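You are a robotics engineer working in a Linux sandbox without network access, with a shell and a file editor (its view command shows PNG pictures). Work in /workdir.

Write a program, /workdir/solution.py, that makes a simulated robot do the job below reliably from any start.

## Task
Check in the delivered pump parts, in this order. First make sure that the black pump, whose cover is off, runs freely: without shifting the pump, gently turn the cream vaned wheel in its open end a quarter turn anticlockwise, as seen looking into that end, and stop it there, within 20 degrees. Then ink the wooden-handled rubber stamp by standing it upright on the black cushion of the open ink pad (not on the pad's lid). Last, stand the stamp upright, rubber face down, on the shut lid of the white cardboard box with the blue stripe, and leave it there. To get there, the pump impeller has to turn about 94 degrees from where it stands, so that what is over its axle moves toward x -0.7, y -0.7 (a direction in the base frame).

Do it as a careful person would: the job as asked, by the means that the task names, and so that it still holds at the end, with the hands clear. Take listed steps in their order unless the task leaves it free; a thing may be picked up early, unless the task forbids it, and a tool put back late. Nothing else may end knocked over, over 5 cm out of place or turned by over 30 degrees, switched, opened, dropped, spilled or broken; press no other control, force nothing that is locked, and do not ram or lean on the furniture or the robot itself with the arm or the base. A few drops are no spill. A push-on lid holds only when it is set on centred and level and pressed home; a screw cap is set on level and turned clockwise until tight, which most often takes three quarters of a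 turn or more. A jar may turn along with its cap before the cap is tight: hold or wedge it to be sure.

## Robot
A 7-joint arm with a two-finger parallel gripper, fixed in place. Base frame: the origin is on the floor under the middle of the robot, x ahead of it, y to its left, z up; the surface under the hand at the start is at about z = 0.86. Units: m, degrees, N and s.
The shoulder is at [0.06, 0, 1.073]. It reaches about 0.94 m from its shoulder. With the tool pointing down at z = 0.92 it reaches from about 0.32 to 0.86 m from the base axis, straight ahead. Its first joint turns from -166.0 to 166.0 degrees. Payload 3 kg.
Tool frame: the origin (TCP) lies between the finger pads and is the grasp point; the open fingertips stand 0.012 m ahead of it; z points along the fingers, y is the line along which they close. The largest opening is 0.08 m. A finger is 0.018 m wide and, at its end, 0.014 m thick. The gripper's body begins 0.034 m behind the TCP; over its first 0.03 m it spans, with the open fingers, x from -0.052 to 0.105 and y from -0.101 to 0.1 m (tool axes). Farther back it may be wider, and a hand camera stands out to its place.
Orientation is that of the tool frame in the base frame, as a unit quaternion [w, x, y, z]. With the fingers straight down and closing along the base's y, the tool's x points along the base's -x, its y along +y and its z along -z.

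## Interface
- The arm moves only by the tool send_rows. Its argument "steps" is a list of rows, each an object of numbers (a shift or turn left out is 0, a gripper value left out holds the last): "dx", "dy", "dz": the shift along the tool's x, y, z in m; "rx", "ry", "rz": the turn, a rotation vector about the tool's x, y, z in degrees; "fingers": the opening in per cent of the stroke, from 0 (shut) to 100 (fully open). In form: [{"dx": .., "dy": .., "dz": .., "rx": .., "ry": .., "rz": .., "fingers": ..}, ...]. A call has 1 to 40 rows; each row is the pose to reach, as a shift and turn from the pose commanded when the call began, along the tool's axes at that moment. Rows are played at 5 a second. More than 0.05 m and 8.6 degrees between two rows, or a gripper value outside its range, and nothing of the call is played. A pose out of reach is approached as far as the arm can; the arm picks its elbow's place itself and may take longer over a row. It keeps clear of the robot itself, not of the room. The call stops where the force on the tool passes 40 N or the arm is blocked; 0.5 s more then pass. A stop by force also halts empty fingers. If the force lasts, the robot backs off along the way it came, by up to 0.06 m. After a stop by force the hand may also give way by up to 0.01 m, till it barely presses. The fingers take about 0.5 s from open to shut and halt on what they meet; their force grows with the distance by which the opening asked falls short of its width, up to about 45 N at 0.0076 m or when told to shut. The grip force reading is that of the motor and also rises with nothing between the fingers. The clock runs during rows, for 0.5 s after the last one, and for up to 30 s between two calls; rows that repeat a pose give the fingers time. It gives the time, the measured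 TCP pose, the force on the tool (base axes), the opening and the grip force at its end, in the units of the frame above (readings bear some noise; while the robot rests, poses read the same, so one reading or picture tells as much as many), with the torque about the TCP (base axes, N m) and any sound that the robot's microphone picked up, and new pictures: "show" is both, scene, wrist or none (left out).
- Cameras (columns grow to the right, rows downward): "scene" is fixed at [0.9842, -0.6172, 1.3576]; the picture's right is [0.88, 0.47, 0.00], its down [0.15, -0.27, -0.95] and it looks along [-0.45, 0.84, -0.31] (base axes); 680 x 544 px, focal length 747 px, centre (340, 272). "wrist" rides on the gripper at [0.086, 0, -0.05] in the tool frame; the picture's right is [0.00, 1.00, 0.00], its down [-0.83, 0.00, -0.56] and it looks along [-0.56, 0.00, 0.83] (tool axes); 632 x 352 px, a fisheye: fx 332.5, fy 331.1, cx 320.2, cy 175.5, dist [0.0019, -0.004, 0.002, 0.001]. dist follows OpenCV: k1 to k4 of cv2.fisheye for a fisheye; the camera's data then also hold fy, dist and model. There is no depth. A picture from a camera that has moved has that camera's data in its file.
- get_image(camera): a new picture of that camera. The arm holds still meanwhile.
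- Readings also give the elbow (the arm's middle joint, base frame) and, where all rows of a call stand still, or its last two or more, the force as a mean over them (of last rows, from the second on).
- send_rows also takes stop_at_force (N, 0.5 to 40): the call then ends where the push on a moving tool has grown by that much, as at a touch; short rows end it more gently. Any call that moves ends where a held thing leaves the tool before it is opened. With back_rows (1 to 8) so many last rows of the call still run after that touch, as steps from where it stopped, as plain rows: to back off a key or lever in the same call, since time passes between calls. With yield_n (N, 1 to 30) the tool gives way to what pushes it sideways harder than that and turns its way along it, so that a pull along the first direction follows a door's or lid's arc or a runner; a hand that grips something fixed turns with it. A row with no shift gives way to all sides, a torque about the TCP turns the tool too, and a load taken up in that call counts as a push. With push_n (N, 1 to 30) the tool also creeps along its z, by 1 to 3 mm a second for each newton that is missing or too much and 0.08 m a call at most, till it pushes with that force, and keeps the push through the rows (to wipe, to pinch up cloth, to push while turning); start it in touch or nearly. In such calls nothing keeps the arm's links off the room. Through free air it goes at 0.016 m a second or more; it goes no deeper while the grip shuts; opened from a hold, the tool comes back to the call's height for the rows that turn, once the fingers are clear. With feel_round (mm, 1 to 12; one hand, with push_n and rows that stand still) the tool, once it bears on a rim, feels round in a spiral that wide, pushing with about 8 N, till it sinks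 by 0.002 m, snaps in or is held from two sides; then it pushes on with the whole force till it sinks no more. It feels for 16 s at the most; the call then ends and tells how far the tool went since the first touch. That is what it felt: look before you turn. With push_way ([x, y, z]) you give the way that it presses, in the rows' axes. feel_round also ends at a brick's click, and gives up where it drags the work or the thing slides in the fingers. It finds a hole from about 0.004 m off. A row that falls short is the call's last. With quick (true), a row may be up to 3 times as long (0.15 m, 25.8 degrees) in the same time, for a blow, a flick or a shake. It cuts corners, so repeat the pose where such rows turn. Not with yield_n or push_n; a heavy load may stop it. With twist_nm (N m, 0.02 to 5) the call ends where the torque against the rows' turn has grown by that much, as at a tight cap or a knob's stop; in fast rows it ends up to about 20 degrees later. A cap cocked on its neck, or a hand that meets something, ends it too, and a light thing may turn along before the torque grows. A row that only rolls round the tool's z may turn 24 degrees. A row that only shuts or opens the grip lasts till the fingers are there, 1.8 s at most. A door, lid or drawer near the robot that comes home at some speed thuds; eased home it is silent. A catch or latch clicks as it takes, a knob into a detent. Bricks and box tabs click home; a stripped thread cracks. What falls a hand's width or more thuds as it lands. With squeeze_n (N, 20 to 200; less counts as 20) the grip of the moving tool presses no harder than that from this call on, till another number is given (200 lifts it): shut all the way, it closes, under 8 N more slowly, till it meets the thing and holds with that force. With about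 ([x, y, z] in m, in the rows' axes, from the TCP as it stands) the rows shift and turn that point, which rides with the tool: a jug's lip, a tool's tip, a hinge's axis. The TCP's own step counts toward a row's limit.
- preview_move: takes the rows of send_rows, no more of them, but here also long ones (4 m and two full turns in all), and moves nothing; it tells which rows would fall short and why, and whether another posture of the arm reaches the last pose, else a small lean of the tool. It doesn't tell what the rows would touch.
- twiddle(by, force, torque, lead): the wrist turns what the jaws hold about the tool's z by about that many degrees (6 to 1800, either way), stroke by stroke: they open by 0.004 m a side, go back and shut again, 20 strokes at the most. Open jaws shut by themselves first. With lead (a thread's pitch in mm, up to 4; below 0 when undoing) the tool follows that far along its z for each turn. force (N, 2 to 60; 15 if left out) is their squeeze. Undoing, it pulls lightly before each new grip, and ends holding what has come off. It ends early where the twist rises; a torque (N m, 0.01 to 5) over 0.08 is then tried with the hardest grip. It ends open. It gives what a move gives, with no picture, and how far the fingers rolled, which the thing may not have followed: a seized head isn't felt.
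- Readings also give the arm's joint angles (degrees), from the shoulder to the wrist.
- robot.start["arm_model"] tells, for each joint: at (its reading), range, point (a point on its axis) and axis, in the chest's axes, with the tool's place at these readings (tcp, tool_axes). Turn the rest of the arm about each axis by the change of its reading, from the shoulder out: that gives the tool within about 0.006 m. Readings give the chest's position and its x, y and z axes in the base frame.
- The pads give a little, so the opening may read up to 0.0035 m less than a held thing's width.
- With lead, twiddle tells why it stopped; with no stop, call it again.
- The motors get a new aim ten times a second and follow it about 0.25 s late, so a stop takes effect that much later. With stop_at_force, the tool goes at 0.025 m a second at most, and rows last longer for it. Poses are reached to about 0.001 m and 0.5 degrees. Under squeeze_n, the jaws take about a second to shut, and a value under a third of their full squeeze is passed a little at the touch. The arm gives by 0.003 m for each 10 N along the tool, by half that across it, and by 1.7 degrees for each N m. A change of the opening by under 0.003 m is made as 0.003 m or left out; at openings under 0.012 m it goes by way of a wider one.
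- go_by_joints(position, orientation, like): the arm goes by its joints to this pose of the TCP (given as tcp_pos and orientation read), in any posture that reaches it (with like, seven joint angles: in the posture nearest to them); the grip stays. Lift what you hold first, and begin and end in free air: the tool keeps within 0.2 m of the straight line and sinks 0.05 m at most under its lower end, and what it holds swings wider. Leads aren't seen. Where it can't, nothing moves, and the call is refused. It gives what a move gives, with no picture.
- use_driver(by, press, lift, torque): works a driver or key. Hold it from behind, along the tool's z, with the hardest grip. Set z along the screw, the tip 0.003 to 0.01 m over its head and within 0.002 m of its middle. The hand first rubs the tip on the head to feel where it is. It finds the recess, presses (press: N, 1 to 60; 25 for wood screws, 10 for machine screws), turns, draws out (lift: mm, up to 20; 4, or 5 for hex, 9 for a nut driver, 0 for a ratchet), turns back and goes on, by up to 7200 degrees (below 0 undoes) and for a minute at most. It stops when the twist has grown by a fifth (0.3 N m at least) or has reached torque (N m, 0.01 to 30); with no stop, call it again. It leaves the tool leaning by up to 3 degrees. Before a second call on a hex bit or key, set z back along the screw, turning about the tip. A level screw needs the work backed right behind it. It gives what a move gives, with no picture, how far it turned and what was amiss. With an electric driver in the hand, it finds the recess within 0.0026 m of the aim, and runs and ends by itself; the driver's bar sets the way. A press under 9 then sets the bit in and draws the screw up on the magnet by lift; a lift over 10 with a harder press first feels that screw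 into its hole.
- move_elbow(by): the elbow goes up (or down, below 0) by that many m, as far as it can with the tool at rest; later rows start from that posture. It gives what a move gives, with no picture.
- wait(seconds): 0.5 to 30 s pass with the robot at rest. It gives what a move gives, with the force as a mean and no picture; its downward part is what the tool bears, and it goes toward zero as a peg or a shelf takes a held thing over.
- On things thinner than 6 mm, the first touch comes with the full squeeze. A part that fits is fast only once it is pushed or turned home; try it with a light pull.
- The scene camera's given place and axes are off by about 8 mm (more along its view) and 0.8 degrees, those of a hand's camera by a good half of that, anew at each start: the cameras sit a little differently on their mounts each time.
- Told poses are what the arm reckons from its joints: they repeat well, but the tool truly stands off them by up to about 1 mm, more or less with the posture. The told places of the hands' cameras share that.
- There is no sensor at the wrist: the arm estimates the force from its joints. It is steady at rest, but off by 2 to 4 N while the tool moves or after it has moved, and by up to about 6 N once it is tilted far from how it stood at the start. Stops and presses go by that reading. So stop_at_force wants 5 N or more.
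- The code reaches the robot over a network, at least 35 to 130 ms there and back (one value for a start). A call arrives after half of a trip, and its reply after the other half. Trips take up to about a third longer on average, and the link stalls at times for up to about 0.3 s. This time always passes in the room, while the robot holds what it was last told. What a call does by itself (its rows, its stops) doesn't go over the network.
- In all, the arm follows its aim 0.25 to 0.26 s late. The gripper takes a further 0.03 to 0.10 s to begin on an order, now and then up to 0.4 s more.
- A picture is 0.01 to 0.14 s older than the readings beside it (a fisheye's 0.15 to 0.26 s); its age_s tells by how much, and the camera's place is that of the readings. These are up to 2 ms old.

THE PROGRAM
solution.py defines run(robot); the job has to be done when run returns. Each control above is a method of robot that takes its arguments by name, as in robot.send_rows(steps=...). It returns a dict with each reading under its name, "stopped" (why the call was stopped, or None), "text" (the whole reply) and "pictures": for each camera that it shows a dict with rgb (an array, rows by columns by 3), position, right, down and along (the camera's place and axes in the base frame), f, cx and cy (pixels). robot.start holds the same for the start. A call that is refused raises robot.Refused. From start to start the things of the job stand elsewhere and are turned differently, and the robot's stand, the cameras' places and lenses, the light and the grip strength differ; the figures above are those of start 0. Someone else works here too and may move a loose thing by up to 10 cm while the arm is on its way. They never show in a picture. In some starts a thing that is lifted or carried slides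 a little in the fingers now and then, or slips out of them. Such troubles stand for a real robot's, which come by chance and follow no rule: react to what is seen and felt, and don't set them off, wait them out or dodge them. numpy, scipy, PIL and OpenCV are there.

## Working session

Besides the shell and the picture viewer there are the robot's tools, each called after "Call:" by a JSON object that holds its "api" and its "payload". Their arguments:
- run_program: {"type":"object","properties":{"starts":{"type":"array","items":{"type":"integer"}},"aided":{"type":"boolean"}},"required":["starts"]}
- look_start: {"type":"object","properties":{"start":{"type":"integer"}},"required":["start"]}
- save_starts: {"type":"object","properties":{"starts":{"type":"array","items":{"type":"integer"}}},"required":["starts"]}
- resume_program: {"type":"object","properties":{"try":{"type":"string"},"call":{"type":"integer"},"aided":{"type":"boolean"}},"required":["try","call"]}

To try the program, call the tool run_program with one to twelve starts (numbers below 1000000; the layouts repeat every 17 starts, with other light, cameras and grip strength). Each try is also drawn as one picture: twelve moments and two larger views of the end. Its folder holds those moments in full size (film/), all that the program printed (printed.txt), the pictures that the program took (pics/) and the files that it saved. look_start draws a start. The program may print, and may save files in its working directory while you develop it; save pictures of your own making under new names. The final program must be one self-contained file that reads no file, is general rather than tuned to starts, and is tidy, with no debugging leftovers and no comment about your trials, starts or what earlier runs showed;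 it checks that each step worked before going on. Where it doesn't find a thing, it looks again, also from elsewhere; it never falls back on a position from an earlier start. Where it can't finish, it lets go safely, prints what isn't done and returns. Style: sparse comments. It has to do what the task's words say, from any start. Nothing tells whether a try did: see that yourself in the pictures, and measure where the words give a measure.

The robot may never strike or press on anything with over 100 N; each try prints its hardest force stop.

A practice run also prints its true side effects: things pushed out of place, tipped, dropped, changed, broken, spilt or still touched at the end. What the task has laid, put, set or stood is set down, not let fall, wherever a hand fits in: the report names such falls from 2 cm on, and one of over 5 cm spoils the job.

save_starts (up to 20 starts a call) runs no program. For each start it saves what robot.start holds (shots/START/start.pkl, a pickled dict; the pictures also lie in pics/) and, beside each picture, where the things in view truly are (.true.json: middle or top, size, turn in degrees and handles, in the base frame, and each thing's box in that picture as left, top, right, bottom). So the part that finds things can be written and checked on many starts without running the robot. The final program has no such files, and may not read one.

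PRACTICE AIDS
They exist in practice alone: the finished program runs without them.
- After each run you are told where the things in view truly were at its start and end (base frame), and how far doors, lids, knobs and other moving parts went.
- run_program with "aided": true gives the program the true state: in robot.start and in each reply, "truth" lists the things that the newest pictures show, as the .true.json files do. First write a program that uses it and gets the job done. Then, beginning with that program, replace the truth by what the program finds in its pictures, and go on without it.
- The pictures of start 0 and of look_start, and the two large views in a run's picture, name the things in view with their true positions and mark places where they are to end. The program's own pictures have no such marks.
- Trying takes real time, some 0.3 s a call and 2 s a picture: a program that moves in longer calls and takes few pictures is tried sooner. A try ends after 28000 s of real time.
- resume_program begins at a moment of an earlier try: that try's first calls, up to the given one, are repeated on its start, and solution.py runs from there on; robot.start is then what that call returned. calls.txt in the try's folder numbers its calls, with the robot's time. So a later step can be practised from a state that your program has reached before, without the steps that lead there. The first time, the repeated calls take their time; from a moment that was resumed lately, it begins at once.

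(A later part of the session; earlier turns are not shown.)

Call:
{"api": "run_program", "payload": {"starts": [7,9,5,15], "aided": true}}

```text
start 7: the program ran to its end; ended at 386 s after 222 calls; force stops 0; side effects: stamp tipped; picture: runs/017_start7/film.png
truly, at the start (base frame, m): pump impeller middle [0.173, 0.62, 0.918], turned to -3.9 degrees (shut 0.0, open 360.0); rubber stamp middle [0.52, 0.333, 0.899], turned -180.0 degrees; ink pad top [0.368, 0.288, 0.874], turned -115.0 degrees; taper plug box lid middle [0.496, 0.558, 0.914], turned to -0.0 degrees (shut 0.0, open 150.0); ink pad middle [0.401, 0.272, 0.868], turned -115.0 degrees; pump head middle [0.664, 0.282, 0.886], turned -45.0 degrees
truly, at the end (base frame, m): pump impeller middle [0.173, 0.62, 0.918], turned to -3.9 degrees (shut 0.0, open 360.0); rubber stamp middle [0.291, 0.478, 0.876], turned -171.0 degrees; ink pad top [0.366, 0.287, 0.874], turned -116.0 degrees; taper plug box lid middle [0.494, 0.562, 0.914], turned to -0.0 degrees (shut 0.0, open 150.0); small wing nut middle [0.209, 0.622, 0.954], turned 45.0 degrees; small wing nut middle [0.164, 0.577, 0.945], turned 45.0 degrees; lock washer box lid middle [0.392, 0.603, 0.903], turned to -0.0 degrees (shut 0.0, open 150.0); small wing nut middle [0.216, 0.628, 0.89], turned 45.0 degrees; small wing nut middle [0.171, 0.583, 0.881], turned 45.0 degrees; lock washer box middle [0.394, 0.604, 0.881], turned -55.0 degrees; cap screw box lid middle [0.444, 0.636, 0.915], turned to -0.0 degrees (shut 0.0, open 150.0); cap screw box middle [0.442, 0.635, 0.887], turned -48.0 degrees; taper plug box middle [0.492, 0.56, 0.887], turned -44.0 degrees; water pump middle [0.116, 0.676, 0.912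], turned 45.0 degrees; ink pad middle [0.399, 0.271, 0.868], turned -116.0 degrees; screw bag middle [0.413, 0.79, 0.871], turned -45.0 degrees
truly, parts that move: pump impeller turns from 0 (shut) to 360 (open) degrees: -3.9 at the start, -3.9 to -3.9 on the way, -3.9 at the end; taper plug box lid turns from 0 (shut) to 150 (open) degrees: -0 at the start, -0 to -0 on the way, -0 at the end; lock washer box lid turns from 0 (shut) to 150 (open) degrees: -0 at the start, -0 to -0 on the way, -0 at the end; cap screw box lid turns from 0 (shut) to 150 (open) degrees: -0 at the start, -0 to -0 on the way, -0 at the end; clamp arm turns from 0 (shut) to 90 (open) degrees: -0 at the start, -0 to -0 on the way, -0 at the end; clamp lever turns from 0 (shut) to 40 (open) degrees: -0 at the start, -0 to -0 on the way, -0 at the end; button slides from 0 (shut) to 2 (open) mm: -0 at the start, -0 to -0 on the way, -0 at the end; parts scale tare button slides from 0 (shut) to 2 (open) mm: -0 at the start, -0 to -0 on the way, -0 at the end
Trying again: the stamp is not in the fingers.
Trying again: something is in the way of the hand.
Trying again: something is in the way of the hand.
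The stamp stands on the ink pad.
Trying again: the stamp is not in the fingers.
Stopped because it found no way there; nothing moved. Not done: standing the stamp on the box.

start 9: the program ran to its end; ended at 333 s after 173 calls; force stops 0; side effects: stamp tipped; picture: runs/017_start9/film.png
truly, at the start (base frame, m): pump impeller middle [0.208, 0.584, 0.918], turned to -3.9 degrees (shut 0.0, open 360.0); rubber stamp middle [0.478, 0.406, 0.899], turned 157.0 degrees; ink pad top [0.517, 0.174, 0.874], turned -109.0 degrees; taper plug box lid middle [0.531, 0.523, 0.914], turned to -0.0 degrees (shut 0.0, open 150.0); small wing nut middle [0.245, 0.587, 0.954], turned 45.0 degrees; small wing nut middle [0.199, 0.541, 0.945], turned 45.0 degrees; small wing nut middle [0.251, 0.593, 0.89], turned 45.0 degrees; small wing nut middle [0.206, 0.548, 0.881], turned 45.0 degrees; water pump middle [0.151, 0.641, 0.912], turned 45.0 degrees; lock washer box lid middle [0.427, 0.567, 0.903], turned to -0.0 degrees (shut 0.0, open 150.0); lock washer box middle [0.429, 0.569, 0.881], turned -55.0 degrees; cap screw box lid middle [0.479, 0.601, 0.915], turned to -0.0 degrees (shut 0.0, open 150.0); cap screw box middle [0.477, 0.6, 0.887], turned -48.0 degrees; taper plug box middle [0.529, 0.521, 0.887], turned -46.0 degrees; screw bag middle [0.448, 0.755, 0.871], turned -45.0 degrees; pump cord middle [0.377, 0.796, 0.88]
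truly, at the end (base frame, m): pump impeller middle [0.208, 0.584, 0.918], turned to -3.9 degrees (shut 0.0, open 360.0); rubber stamp middle [0.45, 0.448, 0.876], turned 119.0 degrees; ink pad top [0.517, 0.174, 0.874], turned -109.0 degrees; taper plug box lid middle [0.531, 0.525, 0.914], turned to -0.0 degrees (shut 0.0, open 150.0); ink pad middle [0.551, 0.162, 0.868], turned -109.0 degrees; pump head middle [0.699, 0.247, 0.886], turned -45.0 degrees; wood moisture meter middle [0.866, 0.159, 0.872], turned -45.0 degrees; taper plug box middle [0.529, 0.523, 0.887], turned -45.0 degrees
truly, parts that move: pump impeller turns from 0 (shut) to 360 (open) degrees: -3.9 at the start, -3.9 to -3.9 on the way, -3.9 at the end; taper plug box lid turns from 0 (shut) to 150 (open) degrees: -0 at the start, -0 to -0 on the way, -0 at the end; lock washer box lid turns from 0 (shut) to 150 (open) degrees: -0 at the start, -0 to -0 on the way, -0 at the end; cap screw box lid turns from 0 (shut) to 150 (open) degrees: -0 at the start, -0 to -0 on the way, -0 at the end; clamp arm turns from 0 (shut) to 90 (open) degrees: -0 at the start, -0 to -0 on the way, -0 at the end; clamp lever turns from 0 (shut) to 40 (open) degrees: -0 at the start, -0 to -0 on the way, -0 at the end
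Trying again: the stamp is not in the fingers.
Trying again: the stamp is not where it was.
Trying again: something is in the way of the hand.
Trying again: something is in the way of the hand.
Trying again: something is in the way of the hand.
Trying again: something is in the way of the hand.
Trying again: something is in the way of the hand.
Stopped because the stamp does not come to stand on the ink pad. Not done: inking the stamp, standing the stamp on the box.

start 5: the program ran to its end; ended at 284 s after 163 calls; force stops 0; side effects: stamp tipped; stamp on the floor; stamp was dropped, not set down; picture: runs/017_start5/film.png
truly, at the start (base frame, m): pump impeller middle [0.279, 0.584, 0.918], turned to -3.9 degrees (shut 0.0, open 360.0); rubber stamp middle [0.499, 0.287, 0.899], turned -151.0 degrees; ink pad top [0.52, 0.152, 0.874], turned -49.0 degrees; taper plug box lid middle [0.602, 0.522, 0.914], turned to -0.0 degrees (shut 0.0, open 150.0); ink pad middle [0.547, 0.175, 0.868], turned -49.0 degrees; pump head middle [0.77, 0.246, 0.886], turned -45.0 degrees
truly, at the end (base frame, m): pump impeller middle [0.279, 0.584, 0.918], turned to -3.9 degrees (shut 0.0, open 360.0); ink pad top [0.52, 0.152, 0.874], turned -49.0 degrees; taper plug box lid middle [0.602, 0.522, 0.914], turned to -0.0 degrees (shut 0.0, open 150.0); button middle [0.923, 0.146, 0.884], slid to -0.0 (shut 0.0, open 0.002); wood moisture meter middle [0.937, 0.159, 0.872], turned -45.0 degrees; pump head middle [0.77, 0.246, 0.886], turned -45.0 degrees; parts scale tare button middle [1.063, -0.018, 0.879], slid to -0.0 (shut 0.0, open 0.002); parts scale middle [1.085, 0.081, 0.869], turned -45.0 degrees; ink pad middle [0.547,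 0.175, 0.868], turned -49.0 degrees; sanding block middle [1.036, 0.279, 0.875], turned 35.0 degrees
truly, parts that move: pump impeller turns from 0 (shut) to 360 (open) degrees: -3.9 at the start, -3.9 to -3.9 on the way, -3.9 at the end; taper plug box lid turns from 0 (shut) to 150 (open) degrees: -0 at the start, -0 to -0 on the way, -0 at the end; lock washer box lid turns from 0 (shut) to 150 (open) degrees: -0 at the start, -0 to -0 on the way, -0 at the end; cap screw box lid turns from 0 (shut) to 150 (open) degrees: -0 at the start, -0 to -0 on the way, -0 at the end; clamp arm turns from 0 (shut) to 90 (open) degrees: -0 at the start, -0 to -0 on the way, -0 at the end; clamp lever turns from 0 (shut) to 40 (open) degrees: -0 at the start, -0 to -0 on the way, -0 at the end; button slides from 0 (shut) to 2 (open) mm: -0 at the start, -0 to -0 on the way, -0 at the end; parts scale tare button slides from 0 (shut) to 2 (open) mm: -0 at the start, -0 to -0 on the way, -0 at the end
Trying again: the stamp is not in the fingers.
Trying again: the stamp is not in the fingers.
Trying again: the stamp is not where it was.
Stopped because the stamp is nowhere to be seen. Not done: inking the stamp, standing the stamp on the box.

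start 15: the program ran to its end; ended at 294 s after 158 calls; force stops 0; side effects: stamp tipped; picture: runs/017_start15/film.png
truly, at the start (base frame, m): pump impeller middle [0.173, 0.62, 0.918], turned to -3.9 degrees (shut 0.0, open 360.0); rubber stamp middle [0.419, 0.399, 0.899], turned 105.0 degrees; ink pad top [0.358, 0.242, 0.874], turned -126.0 degrees; taper plug box lid middle [0.496, 0.558, 0.914], turned to -0.0 degrees (shut 0.0, open 150.0); small wing nut middle [0.164, 0.577, 0.945], turned 45.0 degrees; small wing nut middle [0.209, 0.622, 0.954], turned 45.0 degrees; water pump middle [0.116, 0.676, 0.912], turned 45.0 degrees; small wing nut middle [0.171, 0.583, 0.881], turned 45.0 degrees; small wing nut middle [0.216, 0.628, 0.89], turned 45.0 degrees
truly, at the end (base frame, m): pump impeller middle [0.173, 0.62, 0.918], turned to -3.9 degrees (shut 0.0, open 360.0); rubber stamp middle [0.439, 0.474, 0.876], turned -78.0 degrees; ink pad top [0.358, 0.242, 0.874], turned -126.0 degrees; taper plug box lid middle [0.496, 0.558, 0.914], turned to -0.0 degrees (shut 0.0, open 150.0); ink pad middle [0.387, 0.221, 0.868], turned -126.0 degrees; pump head middle [0.664, 0.282, 0.886], turned -45.0 degrees; taper plug box middle [0.494, 0.556, 0.887], turned -46.0 degrees; lock washer box lid middle [0.392, 0.603, 0.903], turned to -0.0 degrees (shut 0.0, open 150.0)
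truly, parts that move: pump impeller turns from 0 (shut) to 360 (open) degrees: -3.9 at the start, -3.9 to -3.9 on the way, -3.9 at the end; taper plug box lid turns from 0 (shut) to 150 (open) degrees: -0 at the start, -0 to -0 on the way, -0 at the end; lock washer box lid turns from 0 (shut) to 150 (open) degrees: -0 at the start, -0 to -0 on the way, -0 at the end; cap screw box lid turns from 0 (shut) to 150 (open) degrees: -0 at the start, -0 to -0 on the way, -0 at the end; clamp arm turns from 0 (shut) to 90 (open) degrees: -0 at the start, -0 to -0 on the way, -0 at the end; clamp lever turns from 0 (shut) to 40 (open) degrees: -0 at the start, -0 to -0 on the way, -0 at the end
Trying again: the stamp is not in the fingers.
Trying again: the stamp is not where it was.
Trying again: the stamp is not where it was.
Trying again: the stamp is not where it was.
Trying again: the stamp is not where it was.
Trying again: the stamp is not where it was.
Trying again: the stamp is not where it was.
Stopped because the stamp does not come to stand on the ink pad. Not done: inking the stamp, standing the stamp on the box.
```

```bash
cd /workdir/runs && f(){ sed -n '/DROPPED/,$p' $1/notes.txt | grep -E "DROPPED|recheck|STOP|swing|release|fit |true" | sed -E 's/stopped in row [0-9]+: //; s/the force on the tool changed by as much *a?//' | cut -c1-125 | uniq | awk '!s[$0]++' | head -$2; echo; }; f 017_start5 26; f 017_start15 12; f 017_start9 22;  grep -E "STOP|swing|release|recheck|DROP" 017_start7/notes.txt | sed -E 's/stopped in row [0-9]+: //; s/the force on the tool changed by as much *a?//'| cut -c1-120 | tail -n +3
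```

```text
DROPPED [0.5 0.2 1. ]
     true [0.384, 0.218, 0.875] 90 72.0 [0.859, 0.891]
     fit 0.88 [385.8 216.6 876.5] tilt 86.9 yaw -108 foot 874.3
     fit 0.88 [385.6 216.6 876.3] tilt 86.9 yaw -109 foot 874.1
look 16 recheck_stamp t 101.1 [363.1 224.  935.7] w 0.044 q [  0 -23  43 163  14  30  49] 
     fit 0.95 [383.4 217.3 876.5] tilt 86.9 yaw -108 foot 874.3
  t 107.7 STOP the held thing left the tool; the commande [ 362.   224.5 1009.6] [0.9, -1.2, -0.4] 0.0
swing [ 368.1  258.2 1139.8] [ 19. -32.  18. 139.  10.  69.  -4.] 114.7 0.0797
     true [0.703, 0.215, 0.016] 89 -93.0 [-0.001, 0.032]
     fit 0.82 [877.  131.3 966.7] tilt 12.1 yaw -133 foot 928.6
     fit 0.82 [876.8 131.2 967.2] tilt 12.0 yaw 47 foot 929.1
look 27 recheck_stamp t 172.1 [ 835.8  132.5 1037.8] w 0.0556 q [ 8 62  6 27 -5 92 14] 
     fit 0.53 [858.8 140.3 967.2] tilt 12.0 yaw 52 foot 929.1
     fit 0.81 [882.3 132.3 957.6] tilt 9.1 yaw 47 foot 919.1
     fit 0.82 [876.9 128.8 963.3] tilt 18.2 yaw 48 foot 926.2
     fit 0.74 [909.1 121.4 905.2] tilt 4.9 yaw -14 foot 866.4
     fit 0.76 [905.1 128.1 905.7] tilt 5.6 yaw 174 foot 866.9

DROPPED [0.4 0.4 1. ]
     true [0.439, 0.474, 0.876] 89 -78.0 [0.859, 0.892]
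     fit 0.87 [437.1 472.8 873.6] tilt 88.9 yaw 101 foot 872.9
     fit 0.88 [436.8 472.8 873.4] tilt 88.6 yaw 102 foot 872.4
look 14 recheck_stamp t 90.4 [459.7 476.6 936.2] w 0.0439 q [  31   27   21  101   -6   62 -153] 
     fit 0.69 [433.9 472.  873.4] tilt 88.6 yaw 101 foot 872.4
swing [ 368.3  258.3 1140.5] [ 68. -33. -23. 138. -14.  70.  17.] 100.2 0.0799
     fit 0.94 [437.7 473.1 875.4] tilt 87.9 yaw 102 foot 874.0
     fit 0.94 [437.7 473.1 875.3] tilt 87.9 yaw 102 foot 873.9
look 18 recheck_stamp t 125.4 [460.4 478.1 936.2] w 0.0439 q [  56   27   -8  100    9   63 -162] 
     fit 0.66 [434.4 472.3 875.4] tilt 87.9 yaw 102 foot 874.0
swing [ 368.9  258.6 1140.1] [ 68. -33. -23. 138. -14.  70.  17.] 135.4 0.0799

DROPPED [0.5 0.4 1. ]
     true [0.499, 0.424, 0.876] 89 120.0 [0.859, 0.892]
     fit 0.91 [497.8 422.5 878.1] tilt 87.2 yaw 120 foot 876.2
     fit 0.92 [497.7 422.4 878.2] tilt 87.3 yaw 120 foot 876.3
look 14 recheck_stamp t 93.5 [518.9 433.6 936.8] w 0.0437 q [  38   28    6   98   -2   64 -175] 
     true [0.45, 0.448, 0.876] 89 119.0 [0.859, 0.892]
     fit 0.70 [425.7 437.8 878.2] tilt 87.3 yaw 126 foot 876.3
swing [ 368.6  258.4 1140.4] [ 90. -41. -40. 137. -27.  75.  28.] 104.3 0.0798
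     fit 0.95 [448.1 447.1 876.9] tilt 89.9 yaw 120 foot 876.9
     fit 0.95 [448.3 447.  877.2] tilt 89.5 yaw 119 foot 876.9
look 18 recheck_stamp t 130.2 [468.9 458.1 935.7] w 0.0437 q [  75   28  -32  104   23   62 -157] 
     fit 0.94 [447.1 446.8 877.2] tilt 89.5 yaw 119 foot 876.9
  t 133.7 STOP [467.8 458.3 883.7] [-1.1, -1.5, 0.4] 0.0437
  t 134.8 STOP  [468.2 458.6 883.8] [-0.6, -1.6, 0.3] 0.0437
  t 135.9 STOP  [467.7 459.1 884. ] [-0.9, -2.0, 1.5] 0.0437
swing [ 368.2  258.2 1139.7] [ 90. -41. -40. 138. -27.  75.  29.] 146.7 0.0798
     fit 0.95 [447.7 447.2 876. ] tilt 87.0 yaw 119 foot 874.0
     fit 0.94 [447.7 447.3 876.1] tilt 86.8 yaw 119 foot 873.9
look 22 recheck_stamp t 172.2 [467.6 458.2 937. ] w 0.0437 q [  76   28  -33  104   24   62 -156] 
     fit 0.94 [446.  446.5 876. ] tilt 87.0 yaw 118 foot 874.0
  t 175.9 STOP [466.8 457.7 883.4] [0.7, -0.7, 0.2] 0.0437
  t 177.0 STOP  [466.8 457.5 883.5] [0.2, -1.4, -0.5] 0.0437

DROPPED [0.5 0.3 1. ]
look 22 recheck_stamp t 132.5 [551.5 419.4 936.5] w 0.0439 q [  -2   46   56   92  -39   75 -171] 
  t 136.3 STOP [556.  419.4 882.4] [0.4, -1.0, -0.1] 0.0439
  t 137.4 STOP  [557.  419.3 882.4] [-0.7, -2.1, -1.3] 0.0439
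  t 138.6 STOP  [556.5 418.8 882.4] [-1.1, -1.3, 0.9] 0.0439
swing [ 368.2  258.  1140.3] [ 29. -31.  10. 139.   5.  68.   0.] 148.9 0.08
look 26 recheck_stamp t 173.7 [551.4 418.9 935.7] w 0.0439 q [  12   36   35   93  -23   68 -180] 
  t 177.4 STOP [556.4 418.3 882.7] [-0.3, -1.7, 0.7] 0.0439
  t 178.5 STOP  [556.6 418.1 882.7] [1.3, -1.3, 0.9] 0.0439
  t 179.7 STOP  [556.8 419.  881.4] [0.4, -1.2, 0.8] 0.0439
swing [ 368.6  257.9 1140.3] [ 28. -30.  10. 139.   5.  68.   0.] 190.2 0.08
look 30 recheck_stamp t 215.0 [551.2 418.8 936.6] w 0.0439 q [  12   36   36   93  -23   69 -179] 
  t 218.9 STOP [556.8 418.7 881.5] [-1.4, -3.0, 2.8] 0.0439
swing [ 363.1  288.6 1139.8] [ 16. -26.   1. 153.  84.  82.  54.] 232.3 0.03
  t 239.8 STOP  [363.3 289.  942.7] [0.1, -0.7, 0.8] 0.03
look 31 release t 241.0 [363.3 289.  942.8] w 0.03 q [ 16   4   1 153  89  79  23] 
release [363.3 289.  942.8] [ 16.   4.   1. 153.  89.  79.  23.] [([0.363, 0.285, 0.921], 19)]
swing [ 368.8  258.2 1140. ] [ 28. -30.  10. 139.   5.  68.   0.] 250.3 0.08
look 35 recheck_stamp t 267.8 [358.1 286.1 981.8] w 0.056 q [ 36 -16   8 150   3  46 -36] 
look 36 recheck_stamp t 272.3 [358.9 287.  922. ] w 0.056 q [ 36  -8   8 153   2  34 -35] 
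  t 283.0 STOP [361.6 286.4 921.5] [0.8, -1.2, 2.6] 0.0252
look 38 release t 284.2 [361.6 286.5 921.5] w 0.0252 q [ 30  -7  14 152   3  35   3] 
release [361.6 286.5 921.5] [ 30.  -7.  14. 152.   3.  35.   3.] [([0.361, 0.285, 0.913], 1)]
look 45 recheck_stamp t 319.6 [356.6 284.1 982.9] w 0.056 q [ 40 -16   4 150   2  46  14] 
look 46 recheck_stamp t 324.3 [360.8 289.  922.1] w 0.056 q [ 39  -7   5 152   1  35  16] 
DROPPED [0.4 0.4 1. ]
look 51 recheck_stamp t 362.8 [278.6 497.9 936.2] w 0.0437 q [  56   14   12  119   -7   56 -190] 
swing [ 286.4  491.2 1140. ] [  51.    3.   15.  103.   -3.   84. -194.] 372.4 0.0291
  t 380.5 STOP  [286.4 491.3 875.8] [0.5, -1.8, 2.2] 0.0291
look 52 release t 381.7 [286.4 491.3 875.8] w 0.0291 q [  50   20   16  121  -10   49 -187] 
release [286.4 491.3 875.8] [  50.   20.   16.  121.  -10.   49. -187.] [([0.291, 0.478, 0.876], 89)]
```

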